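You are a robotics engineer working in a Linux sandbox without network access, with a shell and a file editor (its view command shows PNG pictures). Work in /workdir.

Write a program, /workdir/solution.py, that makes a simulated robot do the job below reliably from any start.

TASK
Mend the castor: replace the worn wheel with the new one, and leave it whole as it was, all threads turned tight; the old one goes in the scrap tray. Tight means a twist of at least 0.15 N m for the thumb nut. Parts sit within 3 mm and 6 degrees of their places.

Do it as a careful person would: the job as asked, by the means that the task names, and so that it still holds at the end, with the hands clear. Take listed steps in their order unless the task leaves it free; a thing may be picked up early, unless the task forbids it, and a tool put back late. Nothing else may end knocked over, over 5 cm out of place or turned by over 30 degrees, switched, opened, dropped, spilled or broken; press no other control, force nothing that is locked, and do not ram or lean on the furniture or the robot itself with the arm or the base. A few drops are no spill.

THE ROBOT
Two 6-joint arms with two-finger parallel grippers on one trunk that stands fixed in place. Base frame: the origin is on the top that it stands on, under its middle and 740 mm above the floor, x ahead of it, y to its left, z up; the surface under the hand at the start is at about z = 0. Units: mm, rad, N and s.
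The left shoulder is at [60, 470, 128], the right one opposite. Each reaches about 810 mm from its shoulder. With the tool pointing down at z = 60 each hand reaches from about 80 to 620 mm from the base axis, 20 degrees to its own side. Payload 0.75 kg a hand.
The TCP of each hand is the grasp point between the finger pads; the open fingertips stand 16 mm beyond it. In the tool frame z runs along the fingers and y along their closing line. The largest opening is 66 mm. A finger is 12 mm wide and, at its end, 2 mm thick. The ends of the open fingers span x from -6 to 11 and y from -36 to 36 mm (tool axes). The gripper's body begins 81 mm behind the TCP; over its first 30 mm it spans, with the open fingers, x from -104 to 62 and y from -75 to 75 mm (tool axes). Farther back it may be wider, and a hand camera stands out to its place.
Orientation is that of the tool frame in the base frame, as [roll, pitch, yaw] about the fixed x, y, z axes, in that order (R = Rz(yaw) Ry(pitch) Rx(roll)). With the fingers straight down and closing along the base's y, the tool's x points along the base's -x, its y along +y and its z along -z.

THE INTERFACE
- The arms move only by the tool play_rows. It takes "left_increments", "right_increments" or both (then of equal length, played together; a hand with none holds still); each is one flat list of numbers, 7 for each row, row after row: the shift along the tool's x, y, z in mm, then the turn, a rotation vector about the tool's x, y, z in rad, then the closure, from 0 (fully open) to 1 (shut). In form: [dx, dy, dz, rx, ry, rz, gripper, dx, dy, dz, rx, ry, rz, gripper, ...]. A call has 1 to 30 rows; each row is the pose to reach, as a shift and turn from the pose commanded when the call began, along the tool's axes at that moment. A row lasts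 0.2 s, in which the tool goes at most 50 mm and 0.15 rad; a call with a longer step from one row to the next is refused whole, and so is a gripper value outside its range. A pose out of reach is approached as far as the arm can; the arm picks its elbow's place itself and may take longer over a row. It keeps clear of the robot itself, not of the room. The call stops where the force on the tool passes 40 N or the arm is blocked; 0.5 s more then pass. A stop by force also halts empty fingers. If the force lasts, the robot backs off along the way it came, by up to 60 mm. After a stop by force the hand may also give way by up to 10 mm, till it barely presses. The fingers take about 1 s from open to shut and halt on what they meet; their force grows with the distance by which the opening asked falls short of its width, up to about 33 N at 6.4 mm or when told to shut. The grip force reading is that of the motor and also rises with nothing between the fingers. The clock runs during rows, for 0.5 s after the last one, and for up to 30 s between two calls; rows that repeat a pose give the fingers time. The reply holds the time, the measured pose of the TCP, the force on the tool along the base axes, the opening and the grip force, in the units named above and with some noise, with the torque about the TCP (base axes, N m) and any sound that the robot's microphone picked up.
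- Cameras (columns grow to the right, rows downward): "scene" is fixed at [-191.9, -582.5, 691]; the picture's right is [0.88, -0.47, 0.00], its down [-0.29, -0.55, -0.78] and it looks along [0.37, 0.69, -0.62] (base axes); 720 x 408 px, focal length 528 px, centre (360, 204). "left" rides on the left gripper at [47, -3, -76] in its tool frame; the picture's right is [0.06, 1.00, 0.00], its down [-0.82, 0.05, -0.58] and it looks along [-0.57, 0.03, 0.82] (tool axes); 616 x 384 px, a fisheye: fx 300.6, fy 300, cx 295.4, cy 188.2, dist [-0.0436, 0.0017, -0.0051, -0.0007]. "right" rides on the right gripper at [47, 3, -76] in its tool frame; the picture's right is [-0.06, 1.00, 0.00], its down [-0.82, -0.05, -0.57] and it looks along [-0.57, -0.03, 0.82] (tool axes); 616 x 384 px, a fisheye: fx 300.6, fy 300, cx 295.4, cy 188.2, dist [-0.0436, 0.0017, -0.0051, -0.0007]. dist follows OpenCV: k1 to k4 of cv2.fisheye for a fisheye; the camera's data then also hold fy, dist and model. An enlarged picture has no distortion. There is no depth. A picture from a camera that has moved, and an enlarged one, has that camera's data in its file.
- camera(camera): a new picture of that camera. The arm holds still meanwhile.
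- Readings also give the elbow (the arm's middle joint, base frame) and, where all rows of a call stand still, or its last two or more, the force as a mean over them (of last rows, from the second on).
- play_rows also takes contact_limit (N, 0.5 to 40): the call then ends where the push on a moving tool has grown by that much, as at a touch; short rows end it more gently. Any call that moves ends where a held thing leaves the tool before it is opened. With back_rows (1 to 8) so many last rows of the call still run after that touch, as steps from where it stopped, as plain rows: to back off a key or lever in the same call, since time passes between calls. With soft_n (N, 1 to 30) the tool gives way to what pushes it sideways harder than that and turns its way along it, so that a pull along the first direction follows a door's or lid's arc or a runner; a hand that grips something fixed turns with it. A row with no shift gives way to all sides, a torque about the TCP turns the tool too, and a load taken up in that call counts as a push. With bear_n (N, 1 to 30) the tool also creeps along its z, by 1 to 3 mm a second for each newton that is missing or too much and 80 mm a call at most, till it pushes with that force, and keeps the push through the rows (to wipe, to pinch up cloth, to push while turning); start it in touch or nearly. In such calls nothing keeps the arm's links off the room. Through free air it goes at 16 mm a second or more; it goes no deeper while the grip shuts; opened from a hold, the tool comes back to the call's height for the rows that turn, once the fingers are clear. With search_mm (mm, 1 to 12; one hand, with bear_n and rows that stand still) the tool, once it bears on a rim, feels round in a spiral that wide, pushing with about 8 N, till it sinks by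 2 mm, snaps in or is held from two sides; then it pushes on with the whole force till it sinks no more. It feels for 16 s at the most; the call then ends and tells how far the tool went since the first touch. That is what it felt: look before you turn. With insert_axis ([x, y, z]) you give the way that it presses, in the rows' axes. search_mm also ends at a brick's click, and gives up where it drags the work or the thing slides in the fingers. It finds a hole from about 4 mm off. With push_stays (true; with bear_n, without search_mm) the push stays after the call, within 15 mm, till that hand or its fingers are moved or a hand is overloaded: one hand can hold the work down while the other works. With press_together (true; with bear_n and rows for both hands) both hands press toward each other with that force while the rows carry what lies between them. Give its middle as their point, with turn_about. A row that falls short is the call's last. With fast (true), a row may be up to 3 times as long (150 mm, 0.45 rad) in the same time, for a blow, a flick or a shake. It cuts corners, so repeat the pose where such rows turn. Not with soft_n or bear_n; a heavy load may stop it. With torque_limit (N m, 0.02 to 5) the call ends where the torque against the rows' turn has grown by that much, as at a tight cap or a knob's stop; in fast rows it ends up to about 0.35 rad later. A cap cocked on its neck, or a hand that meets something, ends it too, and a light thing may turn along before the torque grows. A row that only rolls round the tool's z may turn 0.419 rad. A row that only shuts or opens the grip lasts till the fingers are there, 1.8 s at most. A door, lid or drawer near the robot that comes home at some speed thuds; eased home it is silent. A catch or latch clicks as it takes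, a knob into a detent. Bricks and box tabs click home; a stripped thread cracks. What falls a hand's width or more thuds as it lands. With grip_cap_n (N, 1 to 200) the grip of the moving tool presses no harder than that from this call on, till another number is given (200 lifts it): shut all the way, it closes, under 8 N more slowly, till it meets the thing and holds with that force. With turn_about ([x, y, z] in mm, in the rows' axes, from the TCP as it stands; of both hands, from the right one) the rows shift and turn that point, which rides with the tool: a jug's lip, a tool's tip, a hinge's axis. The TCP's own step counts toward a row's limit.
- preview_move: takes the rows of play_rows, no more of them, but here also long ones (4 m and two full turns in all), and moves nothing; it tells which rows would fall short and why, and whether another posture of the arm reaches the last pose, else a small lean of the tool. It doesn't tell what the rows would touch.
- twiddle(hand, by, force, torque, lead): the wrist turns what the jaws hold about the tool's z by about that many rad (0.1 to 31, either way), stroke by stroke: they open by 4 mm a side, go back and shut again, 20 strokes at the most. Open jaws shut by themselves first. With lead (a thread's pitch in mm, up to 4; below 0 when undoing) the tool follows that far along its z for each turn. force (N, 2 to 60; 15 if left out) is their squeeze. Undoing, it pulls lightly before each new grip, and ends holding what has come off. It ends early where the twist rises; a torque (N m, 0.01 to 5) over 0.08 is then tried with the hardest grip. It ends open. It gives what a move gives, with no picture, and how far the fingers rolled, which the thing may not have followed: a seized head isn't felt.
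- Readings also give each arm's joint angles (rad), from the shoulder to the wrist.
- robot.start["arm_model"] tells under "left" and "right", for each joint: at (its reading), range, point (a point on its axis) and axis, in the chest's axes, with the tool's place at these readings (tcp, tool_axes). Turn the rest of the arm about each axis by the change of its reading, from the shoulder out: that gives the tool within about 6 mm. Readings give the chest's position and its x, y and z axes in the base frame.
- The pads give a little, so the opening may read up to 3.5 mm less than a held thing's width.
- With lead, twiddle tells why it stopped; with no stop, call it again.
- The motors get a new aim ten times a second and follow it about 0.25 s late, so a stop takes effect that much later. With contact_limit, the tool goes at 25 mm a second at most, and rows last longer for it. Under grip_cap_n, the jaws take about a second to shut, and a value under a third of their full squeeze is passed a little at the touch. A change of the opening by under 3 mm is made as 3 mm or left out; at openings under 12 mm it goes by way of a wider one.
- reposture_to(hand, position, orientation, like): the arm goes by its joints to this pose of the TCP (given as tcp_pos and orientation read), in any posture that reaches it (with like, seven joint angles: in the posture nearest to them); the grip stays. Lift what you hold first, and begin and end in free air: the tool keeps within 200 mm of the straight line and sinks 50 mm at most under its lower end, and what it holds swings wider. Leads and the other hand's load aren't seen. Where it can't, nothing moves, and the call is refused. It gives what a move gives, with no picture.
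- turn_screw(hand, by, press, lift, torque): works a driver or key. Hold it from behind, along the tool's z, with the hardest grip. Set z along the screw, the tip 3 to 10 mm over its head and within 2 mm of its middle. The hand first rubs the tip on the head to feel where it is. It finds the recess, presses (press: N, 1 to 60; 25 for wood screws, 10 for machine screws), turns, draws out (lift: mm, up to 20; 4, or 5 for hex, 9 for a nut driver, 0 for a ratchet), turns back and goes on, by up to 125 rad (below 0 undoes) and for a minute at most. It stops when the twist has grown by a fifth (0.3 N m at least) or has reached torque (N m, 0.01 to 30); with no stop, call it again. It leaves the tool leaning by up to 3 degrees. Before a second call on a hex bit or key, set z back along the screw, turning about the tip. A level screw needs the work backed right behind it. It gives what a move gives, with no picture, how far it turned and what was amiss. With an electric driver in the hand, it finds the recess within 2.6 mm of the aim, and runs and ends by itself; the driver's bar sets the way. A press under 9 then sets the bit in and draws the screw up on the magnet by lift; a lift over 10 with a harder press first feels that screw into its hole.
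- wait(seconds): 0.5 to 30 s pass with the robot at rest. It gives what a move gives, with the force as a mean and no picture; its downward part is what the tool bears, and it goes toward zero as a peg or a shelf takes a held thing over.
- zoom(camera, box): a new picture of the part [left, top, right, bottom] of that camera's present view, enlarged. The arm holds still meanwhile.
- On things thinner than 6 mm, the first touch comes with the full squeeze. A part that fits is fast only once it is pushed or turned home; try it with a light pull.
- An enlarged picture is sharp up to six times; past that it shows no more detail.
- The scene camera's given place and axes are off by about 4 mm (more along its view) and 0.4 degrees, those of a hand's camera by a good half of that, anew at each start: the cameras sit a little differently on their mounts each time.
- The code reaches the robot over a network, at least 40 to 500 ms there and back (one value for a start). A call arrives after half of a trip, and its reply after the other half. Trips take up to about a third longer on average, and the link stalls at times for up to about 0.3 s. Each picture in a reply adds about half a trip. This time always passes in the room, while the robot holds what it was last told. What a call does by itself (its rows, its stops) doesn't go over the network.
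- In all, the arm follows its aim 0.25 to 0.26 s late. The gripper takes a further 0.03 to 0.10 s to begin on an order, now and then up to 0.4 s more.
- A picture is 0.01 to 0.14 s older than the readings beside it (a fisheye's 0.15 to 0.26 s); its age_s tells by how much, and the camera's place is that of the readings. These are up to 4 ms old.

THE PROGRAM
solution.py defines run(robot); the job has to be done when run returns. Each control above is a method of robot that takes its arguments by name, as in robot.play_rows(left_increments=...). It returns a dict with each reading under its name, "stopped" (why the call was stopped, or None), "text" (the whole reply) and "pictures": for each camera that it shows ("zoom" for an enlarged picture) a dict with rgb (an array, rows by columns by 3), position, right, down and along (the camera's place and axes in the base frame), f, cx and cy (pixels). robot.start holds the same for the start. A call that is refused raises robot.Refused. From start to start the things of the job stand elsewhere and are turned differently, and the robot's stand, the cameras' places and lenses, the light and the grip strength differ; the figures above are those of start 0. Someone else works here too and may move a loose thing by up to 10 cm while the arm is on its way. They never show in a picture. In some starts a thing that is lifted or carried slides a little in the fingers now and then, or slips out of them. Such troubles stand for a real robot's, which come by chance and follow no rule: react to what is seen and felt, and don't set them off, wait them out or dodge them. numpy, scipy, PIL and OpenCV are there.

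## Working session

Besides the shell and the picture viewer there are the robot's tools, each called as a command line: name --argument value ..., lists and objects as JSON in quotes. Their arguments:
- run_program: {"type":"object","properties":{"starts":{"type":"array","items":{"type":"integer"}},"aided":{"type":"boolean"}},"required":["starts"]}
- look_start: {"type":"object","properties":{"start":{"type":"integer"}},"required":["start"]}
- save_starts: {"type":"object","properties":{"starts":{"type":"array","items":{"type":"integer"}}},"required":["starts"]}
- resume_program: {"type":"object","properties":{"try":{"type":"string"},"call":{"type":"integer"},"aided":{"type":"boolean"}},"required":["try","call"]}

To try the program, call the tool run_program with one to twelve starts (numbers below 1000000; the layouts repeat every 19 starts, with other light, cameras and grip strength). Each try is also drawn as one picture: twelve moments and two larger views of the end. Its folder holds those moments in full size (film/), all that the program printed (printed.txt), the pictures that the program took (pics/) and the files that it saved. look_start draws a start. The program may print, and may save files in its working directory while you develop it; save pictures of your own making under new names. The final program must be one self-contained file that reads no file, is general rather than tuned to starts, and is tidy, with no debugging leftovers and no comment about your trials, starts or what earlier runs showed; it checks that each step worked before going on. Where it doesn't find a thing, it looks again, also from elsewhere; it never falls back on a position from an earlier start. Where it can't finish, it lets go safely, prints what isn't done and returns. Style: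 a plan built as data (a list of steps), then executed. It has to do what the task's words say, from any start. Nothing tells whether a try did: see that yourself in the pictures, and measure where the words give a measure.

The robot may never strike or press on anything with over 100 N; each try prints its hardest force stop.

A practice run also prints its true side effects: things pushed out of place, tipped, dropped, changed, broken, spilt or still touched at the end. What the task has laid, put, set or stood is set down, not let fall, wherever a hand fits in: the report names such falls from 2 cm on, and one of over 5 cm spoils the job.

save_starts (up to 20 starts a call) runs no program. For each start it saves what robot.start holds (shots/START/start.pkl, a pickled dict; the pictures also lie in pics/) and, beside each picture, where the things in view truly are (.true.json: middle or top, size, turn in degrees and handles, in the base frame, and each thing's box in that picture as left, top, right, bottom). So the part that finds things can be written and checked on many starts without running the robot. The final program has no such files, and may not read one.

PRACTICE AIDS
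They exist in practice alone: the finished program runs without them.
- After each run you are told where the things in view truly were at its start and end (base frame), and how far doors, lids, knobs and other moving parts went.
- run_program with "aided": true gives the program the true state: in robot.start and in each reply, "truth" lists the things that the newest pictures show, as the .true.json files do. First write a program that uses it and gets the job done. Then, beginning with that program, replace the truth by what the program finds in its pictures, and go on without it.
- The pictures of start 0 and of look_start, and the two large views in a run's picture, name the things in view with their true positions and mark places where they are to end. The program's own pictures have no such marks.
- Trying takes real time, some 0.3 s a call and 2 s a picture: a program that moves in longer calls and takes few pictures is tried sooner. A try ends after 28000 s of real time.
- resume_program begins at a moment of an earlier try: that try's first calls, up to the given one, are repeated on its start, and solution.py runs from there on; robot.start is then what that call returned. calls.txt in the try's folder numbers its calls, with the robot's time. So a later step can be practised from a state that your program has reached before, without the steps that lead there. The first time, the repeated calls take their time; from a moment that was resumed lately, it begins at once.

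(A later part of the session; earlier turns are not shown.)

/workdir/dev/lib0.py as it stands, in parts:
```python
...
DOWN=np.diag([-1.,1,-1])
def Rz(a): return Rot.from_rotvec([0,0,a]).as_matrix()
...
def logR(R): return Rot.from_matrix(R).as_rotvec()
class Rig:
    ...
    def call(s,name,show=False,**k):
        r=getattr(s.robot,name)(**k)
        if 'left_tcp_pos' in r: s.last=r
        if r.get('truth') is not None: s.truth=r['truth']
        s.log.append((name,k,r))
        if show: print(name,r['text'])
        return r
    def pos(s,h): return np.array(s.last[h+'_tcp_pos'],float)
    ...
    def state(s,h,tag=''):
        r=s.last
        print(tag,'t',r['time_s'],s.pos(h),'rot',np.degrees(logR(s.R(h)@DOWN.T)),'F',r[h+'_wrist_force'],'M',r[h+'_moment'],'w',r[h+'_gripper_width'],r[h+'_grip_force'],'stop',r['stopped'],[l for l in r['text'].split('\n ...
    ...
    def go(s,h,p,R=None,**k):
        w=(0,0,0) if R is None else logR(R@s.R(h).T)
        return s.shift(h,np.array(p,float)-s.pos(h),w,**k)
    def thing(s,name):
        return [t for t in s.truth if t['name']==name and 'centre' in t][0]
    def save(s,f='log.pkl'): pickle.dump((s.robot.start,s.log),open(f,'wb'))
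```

```bash
cd /workdir; cut -c1-170 runs/004_start0/printed.txt | sed 's/\["left joints.*//' ; ls runs/004_start0 runs/004_start0/pics
```

```text
 t 0.0 [269.1 105.5 292.3] rot [ 0.78  0.4  -0.21] F [-0.3, 1.5, -0.2] M [0.0, 0.04, 0.01] w 66.0 0.0 stop None []
 t 2.0 [ 248.2 -298.4  260.1] rot [ 0.21 -0.11 -0.21] F [2.2, 2.8, 1.7] M [0.14, -0.06, -0.01] w 66.0 0.1 stop None ["right joints allow a turn about the tool's z of: [2.
play_rows time_s: 3.5
left_tcp_pos: [187.0, 31.9, 263.0]
left_orientation: [3.138, 0.001, 3.136]
left_wrist_force: [-3.6, 7.2, -3.7]
left_moment: [0.1, 0.09, -0.05]
left_gripper_width: 66.0
left_grip_force: 0.1
left_joint angles: [1.29, 0.382, 0.0, 0.923, -0.003, 1.84, 1.283]
left_elbow: [106.1, 308.9, 384.1]
right_tcp_pos: [247.7, -298.9, 259.6]
right_orientation: [3.138, 0.0, 3.138]
right_wrist_force: [2.3, 2.7, 1.5]
right_moment: [0.09, -0.08, -0.01]
right_gripper_width: 66.0
right_grip_force: 0.0
right_joint angles: [0.737, -0.342, 0.0, 1.817, 0.002, 1.665, 0.74]
right_elbow: [27.1, -500.0, 430.9]
left joints allow a turn about the tool's z of: [4.189, -1.745]
chest position: [0.0, 0.1, 128.0]
chest axes: [[1.0, 0.0, 0.0], [0.0, 1.0, 0.0], [0.0, 0.0, 1.0]]
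dict_keys(['stopped', 'text', 'time_s', 'left_tcp_pos', 'left_orientation', 'left_wrist_force', 'left_moment', 'left_gripper_width', 'left_grip_force', 'left_joint angles
[190.  30. 200.] t 4.8 [191.8  26.  190.7] rot [0.78 0.   0.09] F [2.4, -9.9, 2.8] M [0.15, 0.1, 0.02] w 66.0 0.1 stop None 
  again t 5.7 [191.9  29.  198.6] rot [0.26 0.   0.02] F [1.7, -7.3, 0.4] M [-0.13, -0.1, -0.02] w 66.0 0.1 stop None 
camera taken
[190.  30. 160.] t 7.2 [191.   30.2 164.8] rot [-0.61 -0.12  0.09] F [1.6, -6.3, 0.8] M [0.09, -0.03, 0.03] w 66.0 0.1 stop None 
  again t 8.0 [190.1  31.  161.1] rot [-0.38 -0.    0.21] F [1.6, -4.2, 1.4] M [0.09, 0.05, -0.01] w 66.0 0.2 stop None 
camera taken
[190.  30. 130.] t 9.5 [189.7  30.7 136.9] rot [-0.61 -0.12  0.21] F [1.2, -1.3, 3.2] M [0.16, 0.07, -0.02] w 66.0 0.0 stop None 
  again t 10.5 [189.9  30.7 130. ] rot [ 0.02 -0.   -0.26] F [0.5, -0.1, 2.4] M [0.14, 0.06, 0.03] w 66.0 0.0 stop None 
camera taken
[140.  30. 160.] t 11.8 [163.3  30.  132.3] rot [ 1.3   0.28 -0.5 ] F [0.4, -5.3, -1.2] M [-0.13, -0.04, 0.03] w 66.0 0.0 stop None ["left hand out of reach, approached a
  again t 12.7 [163.3  30.  132.5] rot [ 1.3   0.28 -0.5 ] F [1.0, -5.3, -1.6] M [-0.16, -0.02, 0.02] w 66.0 0.0 stop None ["left hand out of reach, approached as far as 
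camera taken
[140.  30. 130.] t 13.8 [163.3  30.1 132.8] rot [ 1.24  0.28 -0.5 ] F [1.6, -4.7, -1.3] M [-0.15, 0.0, -0.02] w 66.0 0.1 stop None ["left hand out of reach, approached as
  again t 14.7 [163.2  30.1 133. ] rot [ 1.24  0.28 -0.5 ] F [1.1, -5.5, -1.5] M [-0.15, 0.04, 0.03] w 66.0 0.0 stop None ["left hand out of reach, approached as far as t
camera taken
[110.  30. 100.] t 15.8 [163.2  30.2 133.3] rot [ 1.24  0.28 -0.5 ] F [0.3, -5.0, -0.5] M [-0.14, 0.0, 0.02] w 66.0 0.1 stop None ["left hand out of reach, approached as 
  again t 16.7 [163.2  30.2 133.5] rot [ 1.24  0.28 -0.5 ] F [1.7, -5.1, -1.5] M [-0.11, 0.01, 0.0] w 66.0 0.0 stop None ["left hand out of reach, approached as far as th
camera taken
zoom 2.69 times; it has an f, cx and cy of its own
+1x t 19.0 [163.2  30.3 134. ] rot [ 1.24  0.28 -0.5 ] F [0.6, -2.7, -2.3] M [-0.16, -0.02, 0.0] w 66.0 0.1 stop None 
+1x t 19.9 [163.9  30.5 134.1] rot [ 1.12  0.28 -0.38] F [0.7, -2.2, -1.5] M [-0.16, 0.03, -0.01] w 66.0 0.0 stop None 
+1x t 20.8 [165.2  30.8 134.3] rot [ 1.12  0.28 -0.38] F [1.2, -7.2, 0.5] M [0.02, 0.06, -0.02] w 66.0 0.0 stop None 
+1x t 21.7 [165.7  31.  134.4] rot [ 1.24  0.28 -0.38] F [0.4, -2.6, -2.6] M [-0.15, -0.01, -0.02] w 66.0 0.1 stop None 
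+1x t 22.6 [165.7  31.  134.7] rot [ 1.12  0.28 -0.38] F [1.4, -2.1, -1.9] M [-0.14, -0.04, 0.03] w 66.0 0.0 stop None 
+1x t 23.5 [167.2  31.6 134.8] rot [ 1.24  0.28 -0.38] F [0.0, -0.2, -2.3] M [-0.15, 0.0, 0.02] w 66.0 0.0 stop None 
+1x t 24.4 [168.8  32.  135.1] rot [ 1.18  0.28 -0.27] F [0.7, -1.3, -2.7] M [-0.15, -0.03, 0.05] w 66.0 0.0 stop None 
+1x t 25.2 [170.1  32.1 135.2] rot [ 1.18  0.28 -0.44] F [0.1, -1.0, -1.9] M [-0.04, 0.0, -0.01] w 66.0 0.1 stop None 
-1x t 26.1 [170.2  32.  135.4] rot [ 1.12  0.28 -0.32] F [1.0, -0.3, -2.8] M [-0.08, 0.01, 0.0] w 66.0 0.2 stop None 
-1x t 27.0 [170.2  32.  135.6] rot [ 1.12  0.28 -0.38] F [0.7, -2.3, -2.2] M [-0.06, -0.01, 0.03] w 66.0 0.0 stop None 
-1x t 27.9 [169.7  31.8 135.7] rot [ 1.12  0.28 -0.21] F [0.0, -2.1, -1.9] M [-0.11, -0.04, -0.01] w 66.0 0.0 stop None 
-1x t 28.8 [168.2  31.8 136.1] rot [ 1.12  0.17 -0.32] F [1.4, -4.9, 0.9] M [0.05, 0.07, 0.01] w 66.0 0.0 stop None 
-1x t 29.7 [166.9  31.2 136. ] rot [ 1.12  0.17 -0.32] F [0.8, -5.5, 0.3] M [0.08, 0.02, 0.0] w 66.0 0.1 stop None 
-1x t 30.6 [166.7  31.2 136.1] rot [ 1.12  0.17 -0.32] F [2.1, -5.5, 0.1] M [0.06, 0.06, -0.02] w 66.0 0.1 stop None 
-1x t 31.4 [166.   31.2 136.2] rot [ 1.12  0.17 -0.32] F [2.2, -7.8, 0.8] M [0.11, 0.05, -0.04] w 66.0 0.0 stop None 
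-1x t 32.4 [165.2  31.4 136.3] rot [ 1.12  0.17 -0.32] F [3.0, -8.6, 0.7] M [0.11, 0.07, -0.01] w 66.0 0.0 stop None 
+1y t 33.3 [165.   32.2 135.2] rot [ 1.18  0.28 -0.32] F [2.9, -8.5, 0.8] M [0.14, 0.03, -0.01] w 66.0 0.0 stop None 
+1y t 34.2 [164.6  32.9 134.8] rot [ 1.3   0.28 -0.27] F [2.9, -8.5, 0.7] M [0.15, 0.04, -0.01] w 66.0 0.0 stop None 
+1y t 35.1 [164.5  34.  134.8] rot [ 1.3   0.28 -0.27] F [2.8, -8.9, 0.7] M [0.13, 0.06, -0.02] w 66.0 0.1 stop None 
+1y t 36.0 [164.4  34.2 135.3] rot [ 1.18  0.28 -0.32] F [1.8, -7.8, 0.7] M [0.03, 0.03, -0.01] w 66.0 0.0 stop None 
+1y t 37.0 [163.9  35.7 135. ] rot [ 1.18  0.28 -0.32] F [2.0, -9.2, 0.4] M [0.11, 0.07, -0.01] w 66.0 0.1 stop None 
+1y t 37.9 [163.8  36.5 135. ] rot [ 1.18  0.28 -0.32] F [1.6, -9.0, 0.7] M [0.16, 0.04, 0.02] w 66.0 0.1 stop None 
+1y t 38.8 [163.6  37.5 134.9] rot [ 1.18  0.28 -0.32] F [1.9, -9.2, 0.8] M [0.12, 0.07, 0.06] w 66.0 0.1 stop None 
+1y t 39.7 [163.4  38.6 134.7] rot [ 1.18  0.28 -0.32] F [2.3, -9.6, 1.1] M [0.14, 0.08, -0.03] w 66.0 0.0 stop None 
-1y t 40.5 [163.4  38.6 134.8] rot [ 1.18  0.28 -0.32] F [0.8, -4.3, -0.4] M [0.06, 0.02, 0.01] w 66.0 0.0 stop None 
-1y t 41.4 [163.4  38.6 135. ] rot [ 1.18  0.28 -0.32] F [0.6, 1.4, -3.3] M [-0.09, -0.02, -0.03] w 66.0 0.1 stop None 
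-1y t 42.2 [163.4  38.5 135.2] rot [ 1.18  0.17 -0.32] F [-0.9, 1.3, -2.3] M [-0.15, -0.03, -0.02] w 66.0 0.0 stop None 
-1y t 43.2 [163.8  37.  137.9] rot [ 0.89  0.23 -0.26] F [-1.3, 3.9, -1.8] M [-0.13, -0.03, -0.01] w 66.0 0.1 stop None 
-1y t 44.1 [163.7  36.  139.4] rot [ 0.72  0.11 -0.32] F [0.0, 4.8, -2.3] M [-0.13, -0.02, 0.01] w 66.0 0.2 stop None 
-1y t 45.0 [163.9  35.3 140.6] rot [ 0.49  0.06 -0.32] F [-1.2, 5.4, -1.9] M [-0.14, -0.03, 0.01] w 66.0 0.1 stop None 
-1y t 45.8 [164.1  34.3 142.2] rot [ 0.38 -0.   -0.32] F [-0.9, 6.8, -2.1] M [-0.14, -0.02, 0.04] w 66.0 0.0 stop None 
-1y t 46.7 [163.7  34.  142.3] rot [ 0.32 -0.   -0.32] F [-0.6, 7.6, -2.0] M [-0.1, -0.04, -0.01] w 66.0 0.1 stop None 
+1z t 47.6 [163.6  34.1 142.4] rot [ 0.38  0.11 -0.32] F [-0.6, 5.1, -1.3] M [-0.14, -0.04, -0.08] w 66.0 0.0 stop None 
+1z t 48.4 [163.7  34.6 142.4] rot [ 0.49  0.11 -0.32] F [-2.0, 5.3, -2.7] M [-0.16, -0.04, -0.05] w 66.0 0.1 stop None 
+1z t 49.3 [163.8  33.5 144.8] rot [ 0.38 -0.   -0.32] F [0.2, 6.6, -1.8] M [-0.13, -0.03, -0.02] w 66.0 0.0 stop None 
+1z t 50.2 [163.8  33.4 145. ] rot [ 0.38 -0.   -0.32] F [-1.8, 5.8, -2.3] M [-0.15, -0.02, 0.0] w 66.0 0.1 stop None 
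+1z t 51.1 [163.7  33.7 145.3] rot [ 0.49  0.11 -0.32] F [-0.9, 6.1, -3.2] M [-0.18, -0.03, 0.0] w 66.0 0.1 stop None 
+1z t 51.9 [163.8  33.5 146.6] rot [ 0.38  0.11 -0.32] F [-1.5, 6.6, -1.8] M [-0.12, 0.01, 0.01] w 66.0 0.0 stop None 
+1z t 52.8 [163.7  33.5 146.7] rot [ 0.49  0.11 -0.32] F [-0.8, 5.0, -2.5] M [-0.15, -0.04, -0.01] w 66.0 0.1 stop None 
+1z t 53.7 [163.8  33.5 147.5] rot [ 0.61  0.11 -0.26] F [-0.8, 6.2, -2.6] M [-0.15, -0.03, -0.02] w 66.0 0.1 stop None 
-1z t 54.6 [163.8  33.3 147.7] rot [ 0.49  0.11 -0.26] F [-1.5, 4.2, -1.2] M [0.01, 0.05, 0.0] w 66.0 0.0 stop None 
-1z t 55.5 [163.8  33.2 147.8] rot [ 0.49  0.11 -0.26] F [-1.6, 4.9, -1.2] M [0.01, 0.02, 0.03] w 66.0 0.1 stop None 
-1z t 56.4 [163.7  32.7 147.6] rot [ 0.38 -0.   -0.32] F [-0.6, 3.7, 0.1] M [0.14, 0.04, 0.0] w 66.0 0.1 stop None 
-1z t 57.3 [163.7  32.6 147.6] rot [ 0.38 -0.   -0.32] F [-0.5, 1.9, 0.1] M [0.16, -0.02, 0.04] w 66.0 0.2 stop None 
-1z t 58.1 [164.   31.3 147.5] rot [ 0.02 -0.06 -0.32] F [0.9, -2.5, 1.7] M [0.14, 0.05, 0.01] w 66.0 0.1 stop None 
-1z t 59.1 [164.   31.3 147.3] rot [ 0.02 -0.   -0.32] F [-0.3, -1.6, 2.2] M [0.14, 0.05, 0.03] w 66.0 0.0 stop None 
-1z t 60.0 [164.3  31.7 146.1] rot [ 0.02 -0.   -0.32] F [0.5, -2.0, 2.2] M [0.15, 0.04, 0.02] w 66.0 0.1 stop None 
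-1z t 60.9 [164.2  31.7 145.8] rot [ 0.02 -0.   -0.32] F [0.4, 2.6, 1.1] M [0.11, 0.03, -0.04] w 66.0 0.1 stop None 
runs/004_start0:
calls.txt
film
film.png
log.pkl
pics
printed.txt
solution.py

runs/004_start0/pics:
000_left.json
000_left.png
000_right.json
000_right.png
000_scene.json
000_scene.png
006_left.json
006_left.png
009_left.json
009_left.png
012_left.json
012_left.png
016_left.json
016_left.png
019_left.json
019_left.png
022_left.json
022_left.png
024_zoom.json
024_zoom.png
```

```bash
cd /workdir; grep -m1 "out of reach" runs/004_start0/printed.txt; cat > dev/sheet.py <<'E'
import sys,glob,numpy as np
from PIL import Image, ImageDraw
# usage: sheet.py out cols gamma files...
out,cols,gam=sys.argv[1],int(sys.argv[2]),float(sys.argv[3])
fs=sys.argv[4:]
ims=[Image.open(f).convert('RGB') for f in fs]
W=max(i.width for i in ims);H=max(i.height for i in ims)
rows=(len(ims)+cols-1)//cols
S=Image.new('RGB',(W*cols,H*rows))
for k,i in enumerate(ims):
    a=(255*(np.array(i)/255.)**gam).astype('uint8'); i=Image.fromarray(a)
    ImageDraw.Draw(i).text((4,2),fs[k].split('/')[-1],fill=(255,255,0))
    S.paste(i,(W*(k%cols),H*(k//cols)))
S.save(out)
E
python3 dev/sheet.py v/a.png 2 0.7 runs/004_start0/pics/0{06,09,12,16}_left.png runs/004_start0/pics/024_zoom.png; cat runs/004_start0/pics/024_zoom.json
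```

```text
[140.  30. 160.] t 11.8 [163.3  30.  132.3] rot [ 1.3   0.28 -0.5 ] F [0.4, -5.3, -1.2] M [-0.13, -0.04, 0.03] w 66.0 0.0 stop None ["left hand out of reach, approached as far as the arm can: row 2 (row 2: the arm would meet the robot's body; short by 26.0 mm and 0.0 rad)", "left joints allow a turn about the tool's z of: [1.571, -1.571]"]
{"position": [116.1, 26.3, 209.9], "right": [-0.0513, 0.9984, 0.0223], "down": [0.8203, 0.0294, 0.5712], "along": [0.5696, 0.0477, -0.8206], "f": 808.8, "cx": 292.2, "cy": 433.1, "age_s": 0.201}
```

View /workdir/v/a.png

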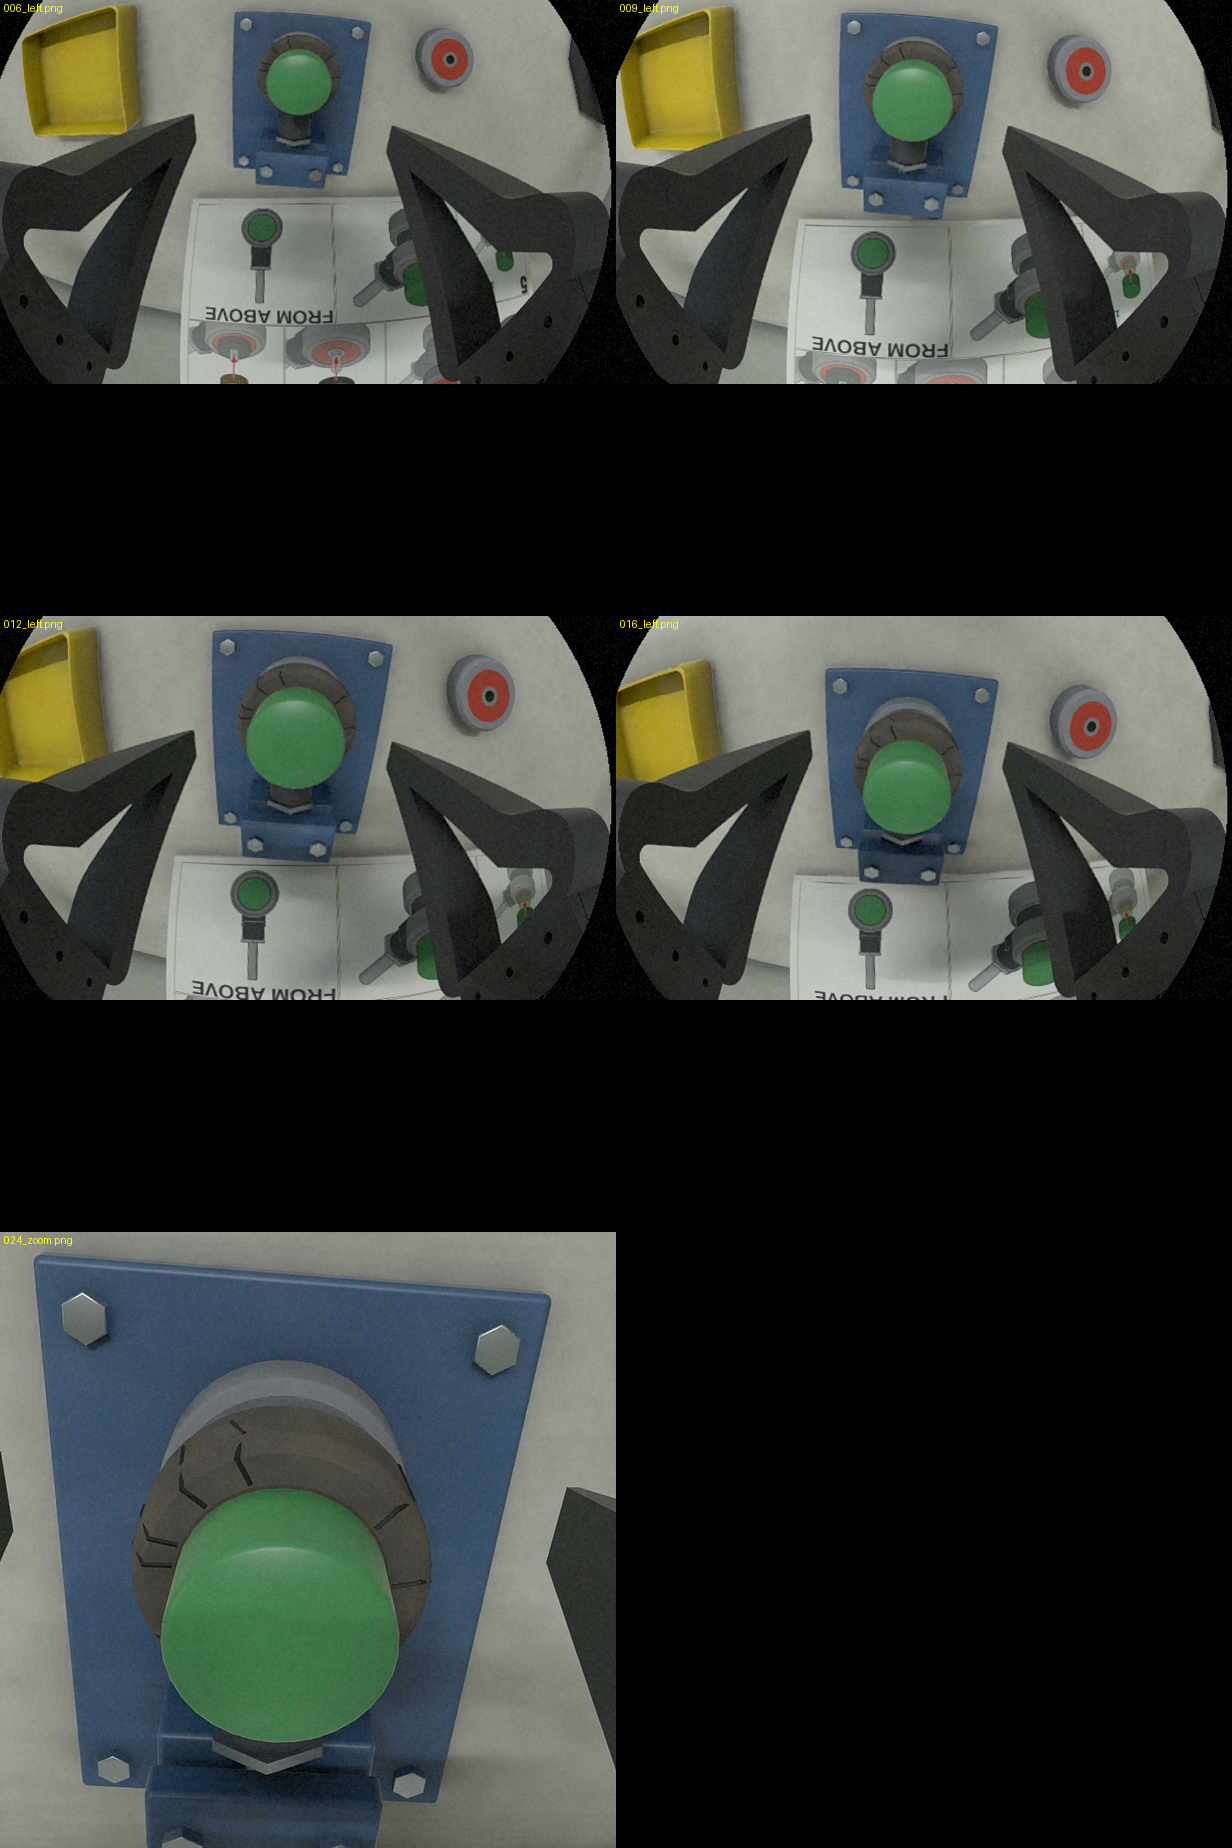

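View /workdir/runs/004_start0/film.png

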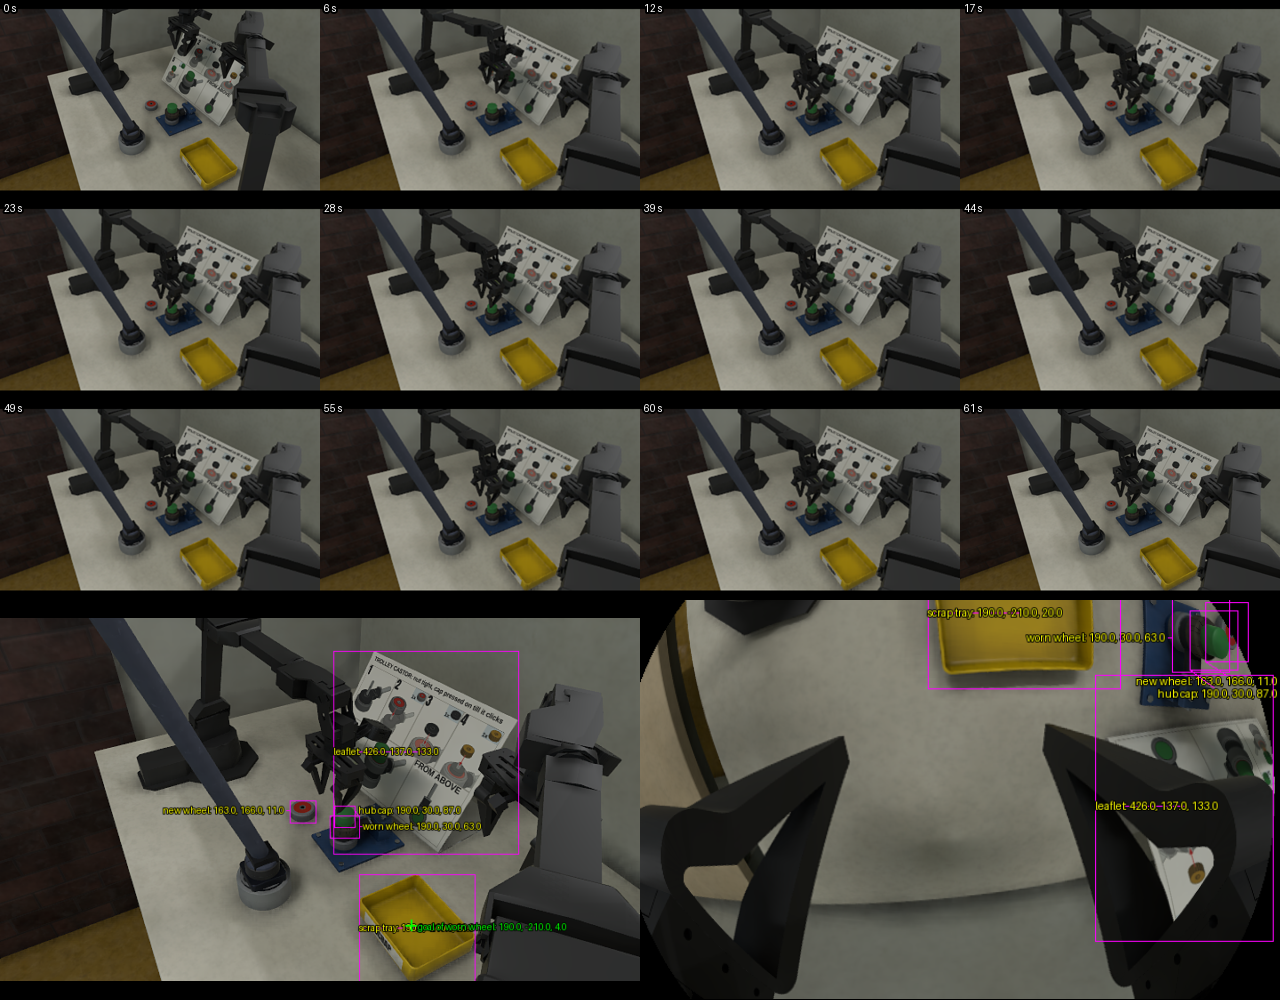

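```bash
cd /workdir; cat > dev/e2.py <<'E'
def run(robot):
    g=Rig(robot); c=np.array(g.thing('hub cap')['centre']); c[2]=0
    h='left'
    g.go('right',[250,-330,260],DOWN)
    g.go(h,[250,200,260],DOWN)
    def prev(h,p,yaw):
        R=g.R(h); Rt=Rz(np.radians(yaw))@DOWN
        d=R.T@(np.array(p,float)-g.pos(h)); w=R.T@logR(Rt@R.T)
        r=g.call('preview_move',**{h+'_increments':[float(x) for x in (*d,*w,0)]})
        return r
    r=prev(h,[190,30,100],0); print(r)
    r=prev(h,[140,30,100],0); print(r)
    r=prev(h,[90,80,100],0); print(r)
    r=prev(h,[290,-120,100],0); print(r)
    for p in ([140,30],[140,-20],[90,80],[190,-20]):
        for yaw in range(-165,91,15):
            r=prev(h,[*p,100],yaw); print(p,yaw,r['text'][:200].replace('\n','|'))
    g.go(h,c+[0,0,260],DOWN)
    for yaw,p in ((0,[0,0,200]),(0,[-40,0,160]),(-45,[0,0,160]),(-90,[0,0,160]),(-90,[0,60,130]),(-90,[0,110,90]),(-90,[40,110,90]),(-135,[30,30,160]),(45,[-20,-20,160])):
        Rt=Rz(np.radians(yaw))@DOWN
        g.go(h,[*g.pos(h)[:2],170],None)
        g.go(h,c+[p[0],p[1],170],Rt)
        g.go(h,c+p,Rt,hold=2); g.state(h,str(c+p))
        r=g.call('camera',camera=h)
        r=g.call('zoom',camera=h,box=[150,0,450,300])
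    g.save()
E
cat dev/lib0.py dev/e2.py > solution.py
```

```text
(no output)
```

run_program --starts '[2]' --aided true

```text
start 2: the program ran to its end; ended at 89 s after 124 calls; force stops 0; side effects: none; picture: runs/005_start2/film.png
truly, at the start (base frame, mm): new wheel middle [146.0, 274.0, 11.0], turned 126.0 degrees; hub cap middle [240.0, 80.0, 87.0], turned -90.0 degrees; worn wheel middle [240.0, 80.0, 63.0], turned -90.0 degrees; scrap tray top [240.0, -160.0, 4.0], turned -90.0 degrees; leaflet middle [488.0, 124.0, 133.0], turned -90.0 degrees; scrap tray middle [240.0, -160.0, 20.0], turned -90.0 degrees
truly, at the end (base frame, mm): new wheel middle [146.0, 274.0, 11.0], turned 126.0 degrees; hub cap middle [240.0, 80.0, 87.0], turned -90.0 degrees; worn wheel middle [240.0, 80.0, 63.0], turned -90.0 degrees; scrap tray top [240.0, -160.0, 4.0], turned -90.0 degrees; leaflet middle [488.0, 124.0, 133.0], turned -90.0 degrees; scrap tray middle [240.0, -160.0, 20.0], turned -90.0 degrees
ach
[190, -20] -120 every row is in reach
[190, -20] -105 every row is in reach
[190, -20] -90 every row is in reach
[190, -20] -75 every row is in reach
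[190, -20] -60 every row is in reach
[190, -20] -45 every row is in reach
[190, -20] -30 every row is in reach
[190, -20] -15 every row is in reach
[190, -20] 0 every row is in reach
[190, -20] 15 every row is in reach
[190, -20] 30 every row is in reach
[190, -20] 45 every row is in reach
[190, -20] 60 every row is in reach
[190, -20] 75 every row is in reach
[190, -20] 90 every row is in reach
[240.  80. 200.] t 39.9 [239.4  79.9 193.6] rot [0.49 0.29 0.09] F [0.4, -0.5, -2.6] M [-0.22, -0.09, -0.01] w 66.0 0.1 stop None ["left joints allow a turn about the tool's z of: [4.189, -1.92]"]
[200.  80. 160.] t 45.1 [199.3  81.1 159.7] rot [ 0.09  0.11 -0.09] F [2.4, -8.5, 1.7] M [0.2, 0.03, -0.01] w 66.0 0.2 stop None ["left joints allow a turn about the tool's z of: [4.189, -1.745]"]
[240.  80. 160.] t 51.2 [240.9  78.9 163.4] rot [ -0.51  -0.36 -44.9 ] F [0.1, -0.9, 2.7] M [0.21, 0.1, -0.02] w 66.0 0.1 stop None ["left joints allow a turn about the tool's z of: [3.316, -2.618]"]
[240.  80. 160.] t 57.3 [241.2  78.9 166.1] rot [ -0.11  -0.34 -90.5 ] F [1.0, -0.5, 3.3] M [0.16, 0.07, 0.02] w 66.0 0.1 stop None ["left joints allow a turn about the tool's z of: [2.618, -3.491]"]
[240. 140. 130.] t 62.8 [239.5 141.  135.7] rot [ -0.24  -0.57 -90.1 ] F [1.8, -3.5, 0.8] M [0.17, 0.06, -0.01] w 66.0 0.1 stop None ["left joints allow a turn about the tool's z of: [2.443, -3.491]"]
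[240. 190.  90.] t 68.3 [241.6 190.6  96. ] rot [ -0.29  -1.24 -90.21] F [0.8, -1.3, 2.3] M [0.17, 0.07, -0.02] w 66.0 0.0 stop None ["left joints allow a turn about the tool's z of: [2.443, -3.491]"]
[280. 190.  90.] t 74.1 [280.5 187.9  94.5] rot [  0.25  -0.25 -89.87] F [0.0, -0.3, 2.8] M [0.11, 0.16, 0.0] w 66.0 0.1 stop None ["left joints allow a turn about the tool's z of: [2.269, -3.665]"]
[270. 110. 160.] t 80.5 [271.3 108.6 163.3] rot [   0.1    -0.24 -135.19] F [1.0, 1.4, 1.1] M [-0.02, 0.01, -0.01] w 66.0 0.2 stop None ["left joints allow a turn about the tool's z of: [1.745, -4.363]"]
[220.  60. 160.] t 88.0 [239.1  79.5 169.6] rot [ -0.48  -0.81 118.92] F [-1.9, 5.4, -1.9] M [-0.11, 0.01, 0.0] w 66.0 0.0 stop None ['left hand out of reach, approached as far as the arm can: row 1 (row 1: joint 6 at its end (1 is at the shoulder); short by 2.0 mm and 0.122 rad)', "left joints allow a turn about the tool's z of: [0.0, -6.109]"]
```

```bash
cd /workdir; head -56 runs/005_start2/printed.txt | cut -c1-420 | awk 'NR<=4{print;next}{print substr($0,1,150)}'; python3 dev/sheet.py v/a.png 3 0.7 $(ls runs/005_start2/pics/*_left.png | tail -9);  python3 dev/sheet.py v/b.png 3 0.7 $(ls runs/005_start2/pics/*_zoom.png | tail -9 | head -6)
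```

```text
{'stopped': None, 'text': 'every row is in reach', 'every row is in reach': '', 'truth': [{'name': 'new wheel', 'centre': [146.0, 274.0, 11.0], 'size': [58.0, 57.0, 22.0], 'yaw': 126.0, 'tilt': 0, 'foot_top_z': [0.0, 22.0]}, {'name': 'hub cap', 'centre': [240.0, 80.0, 87.0], 'size': [40.0, 38.0, 25.0], 'yaw': -90.0, 'tilt': 0, 'foot_top_z': [75.0, 100.0]}, {'name': 'worn wheel', 'centre': [240.0, 80.0, 63.0], 'size':
{'stopped': None, 'text': "left hand would fall short: row 1 (row 1: the arm would meet the robot's body; short by 40.0 mm and 0.0 rad; no clear posture reaches the last pose from here; it does with the tool turned by [-0.192, 0.192, 0.0] rad about the base axes)", 'left hand would fall short': "row 1 (row 1: the arm would meet the robot's body; short by 40.0 mm and 0.0 rad; no clear posture reaches the last pose fro
{'stopped': None, 'text': "left hand would fall short: row 1 (row 1: the arm would meet the robot's body; short by 85.0 mm and 0.0 rad; no clear posture reaches the last pose from here; it does with the tool turned by [-0.367, 0.367, -0.017] rad about the base axes)", 'left hand would fall short': "row 1 (row 1: the arm would meet the robot's body; short by 85.0 mm and 0.0 rad; no clear posture reaches the last pose 
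{'stopped': None, 'text': 'left hand would fall short: row 1 (row 1: the arm is stretched; short by 77.0 mm and 0.0 rad; no clear posture reaches the last pose from here; it does with the tool turned by [-0.524, 0.0, 0.0] rad about the base axes)', 'left hand would fall short': 'row 1 (row 1: the arm is stretched; short by 77.0 mm and 0.0 rad; no clear posture reaches the last pose from here; it does with the tool tu
[140, 30] -165 left hand would fall short: row 1 (row 1: the arm would meet the robot's body; short by 42.0 mm and 0.454 rad; no clear posture reaches
[140, 30] -150 left hand would fall short: row 1 (row 1: the arm would meet the robot's body; short by 40.0 mm and 0.419 rad; no clear posture reaches
[140, 30] -135 left hand would fall short: row 1 (row 1: the arm would meet the robot's body; short by 39.0 mm and 0.367 rad; no clear posture reaches
[140, 30] -120 left hand would fall short: row 1 (row 1: the arm would meet the robot's body; short by 40.0 mm and 0.314 rad; no clear posture reaches
[140, 30] -105 left hand would fall short: row 1 (row 1: the arm would meet the robot's body; short by 39.0 mm and 0.279 rad; no clear posture reaches
[140, 30] -90 left hand would fall short: row 1 (row 1: the arm would meet the robot's body; short by 40.0 mm and 0.244 rad; no clear posture reaches 
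[140, 30] -75 left hand would fall short: row 1 (row 1: the arm would meet the robot's body; short by 40.0 mm and 0.192 rad; no clear posture reaches 
[140, 30] -60 left hand would fall short: row 1 (row 1: the arm would meet the robot's body; short by 40.0 mm and 0.175 rad; no clear posture reaches 
[140, 30] -45 left hand would fall short: row 1 (row 1: the arm would meet the robot's body; short by 40.0 mm and 0.122 rad; no clear posture reaches 
[140, 30] -30 left hand would fall short: row 1 (row 1: the arm would meet the robot's body; short by 40.0 mm and 0.087 rad; no clear posture reaches 
[140, 30] -15 left hand would fall short: row 1 (row 1: the arm would meet the robot's body; short by 40.0 mm and 0.035 rad; no clear posture reaches 
[140, 30] 0 left hand would fall short: row 1 (row 1: the arm would meet the robot's body; short by 40.0 mm and 0.0 rad; no clear posture reaches the 
[140, 30] 15 left hand would fall short: row 1 (row 1: the arm would meet the robot's body; short by 40.0 mm and 0.035 rad; no clear posture reaches t
[140, 30] 30 left hand would fall short: row 1 (row 1: the arm would meet the robot's body; short by 40.0 mm and 0.087 rad; no clear posture reaches t
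[140, 30] 45 left hand would fall short: row 1 (row 1: the arm would meet the robot's body; short by 40.0 mm and 0.122 rad; no clear posture reaches t
[140, 30] 60 left hand would fall short: row 1 (row 1: the arm would meet the robot's body; short by 40.0 mm and 0.175 rad; no clear posture reaches t
[140, 30] 75 left hand would fall short: row 1 (row 1: the arm would meet the robot's body; short by 39.0 mm and 0.192 rad; no clear posture reaches t
[140, 30] 90 left hand would fall short: row 1 (row 1: the arm would meet the robot's body; short by 39.0 mm and 0.227 rad; no clear posture reaches t
[140, -20] -165 left hand would fall short: row 1 (row 1: the arm would meet the robot's body; short by 64.0 mm and 0.628 rad; no clear posture reache
[140, -20] -150 left hand would fall short: row 1 (row 1: the arm would meet the robot's body; short by 62.0 mm and 0.559 rad; no clear posture reache
[140, -20] -135 left hand would fall short: row 1 (row 1: the arm would meet the robot's body; short by 63.0 mm and 0.506 rad; no clear posture reache
[140, -20] -120 left hand would fall short: row 1 (row 1: the arm would meet the robot's body; short by 63.0 mm and 0.454 rad; no clear posture reache
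[140, -20] -105 left hand would fall short: row 1 (row 1: the arm would meet the robot's body; short by 63.0 mm and 0.384 rad; no clear posture reache
[140, -20] -90 left hand would fall short: row 1 (row 1: the arm would meet the robot's body; short by 63.0 mm and 0.332 rad; no clear posture reaches
[140, -20] -75 left hand would fall short: row 1 (row 1: the arm would meet the robot's body; short by 64.0 mm and 0.279 rad; no clear posture reaches
[140, -20] -60 left hand would fall short: row 1 (row 1: the arm would meet the robot's body; short by 64.0 mm and 0.244 rad; no clear posture reaches
[140, -20] -45 left hand would fall short: row 1 (row 1: the arm would meet the robot's body; short by 65.0 mm and 0.157 rad; no clear posture reaches
[140, -20] -30 left hand would fall short: row 1 (row 1: the arm would meet the robot's body; short by 65.0 mm and 0.122 rad; no clear posture reaches
[140, -20] -15 left hand would fall short: row 1 (row 1: the arm would meet the robot's body; short by 65.0 mm and 0.052 rad; no clear posture reaches
[140, -20] 0 left hand would fall short: row 1 (row 1: the arm would meet the robot's body; short by 65.0 mm and 0.0 rad; no clear posture reaches the
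[140, -20] 15 left hand would fall short: row 1 (row 1: the arm would meet the robot's body; short by 65.0 mm and 0.07 rad; no clear posture reaches t
[140, -20] 30 left hand would fall short: row 1 (row 1: the arm would meet the robot's body; short by 63.0 mm and 0.105 rad; no clear posture reaches 
[140, -20] 45 left hand would fall short: row 1 (row 1: the arm would meet the robot's body; short by 63.0 mm and 0.175 rad; no clear posture reaches 
[140, -20] 60 left hand would fall short: row 1 (row 1: the arm would meet the robot's body; short by 62.0 mm and 0.227 rad; no clear posture reaches 
[140, -20] 75 left hand would fall short: row 1 (row 1: the arm would meet the robot's body; short by 63.0 mm and 0.279 rad; no clear posture reaches 
[140, -20] 90 left hand would fall short: row 1 (row 1: the arm would meet the robot's body; short by 62.0 mm and 0.332 rad; no clear posture reaches 
[90, 80] -165 left hand would fall short: row 1 (row 1: the arm would meet the robot's body; short by 85.0 mm and 0.942 rad; no clear posture reaches 
[90, 80] -150 left hand would fall short: row 1 (row 1: the arm would meet the robot's body; short by 85.0 mm and 0.873 rad; no clear posture reaches 
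[90, 80] -135 left hand would fall short: row 1 (row 1: the arm would meet the robot's body; short by 85.0 mm and 0.785 rad; no clear posture reaches 
[90, 80] -120 left hand would fall short: row 1 (row 1: the arm would meet the robot's body; short by 85.0 mm and 0.681 rad; no clear posture reaches 
[90, 80] -105 left hand would fall short: row 1 (row 1: the arm would meet the robot's body; short by 85.0 mm and 0.593 rad; no clear posture reaches 
[90, 80] -90 left hand would fall short: row 1 (row 1: the arm would meet the robot's body; short by 85.0 mm and 0.506 rad; no clear posture reaches t
[90, 80] -75 left hand would fall short: row 1 (row 1: the arm would meet the robot's body; short by 85.0 mm and 0.436 rad; no clear posture reaches t
[90, 80] -60 left hand would fall short: row 1 (row 1: the arm would meet the robot's body; short by 86.0 mm and 0.349 rad; no clear posture reaches t
[90, 80] -45 left hand would fall short: row 1 (row 1: the arm would meet the robot's body; short by 87.0 mm and 0.244 rad; no clear posture reaches t
[90, 80] -30 left hand would fall short: row 1 (row 1: the arm would meet the robot's body; short by 87.0 mm and 0.175 rad; no clear posture reaches t
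[90, 80] -15 left hand would fall short: row 1 (row 1: the arm would meet the robot's body; short by 85.0 mm and 0.07 rad; no clear posture reaches th
[90, 80] 0 left hand would fall short: row 1 (row 1: the arm would meet the robot's body; short by 85.0 mm and 0.0 rad; no clear posture reaches the l
[90, 80] 15 left hand would fall short: row 1 (row 1: the arm would meet the robot's body; short by 85.0 mm and 0.087 rad; no clear posture reaches th
[90, 80] 30 left hand would fall short: row 1 (row 1: the arm would meet the robot's body; short by 85.0 mm and 0.175 rad; no clear posture reaches th
[90, 80] 45 left hand would fall short: row 1 (row 1: the arm would meet the robot's body; short by 85.0 mm and 0.262 rad; no clear posture reaches th
[90, 80] 60 left hand would fall short: row 1 (row 1: the arm would meet the robot's body; short by 84.0 mm and 0.349 rad; no clear posture reaches th
```

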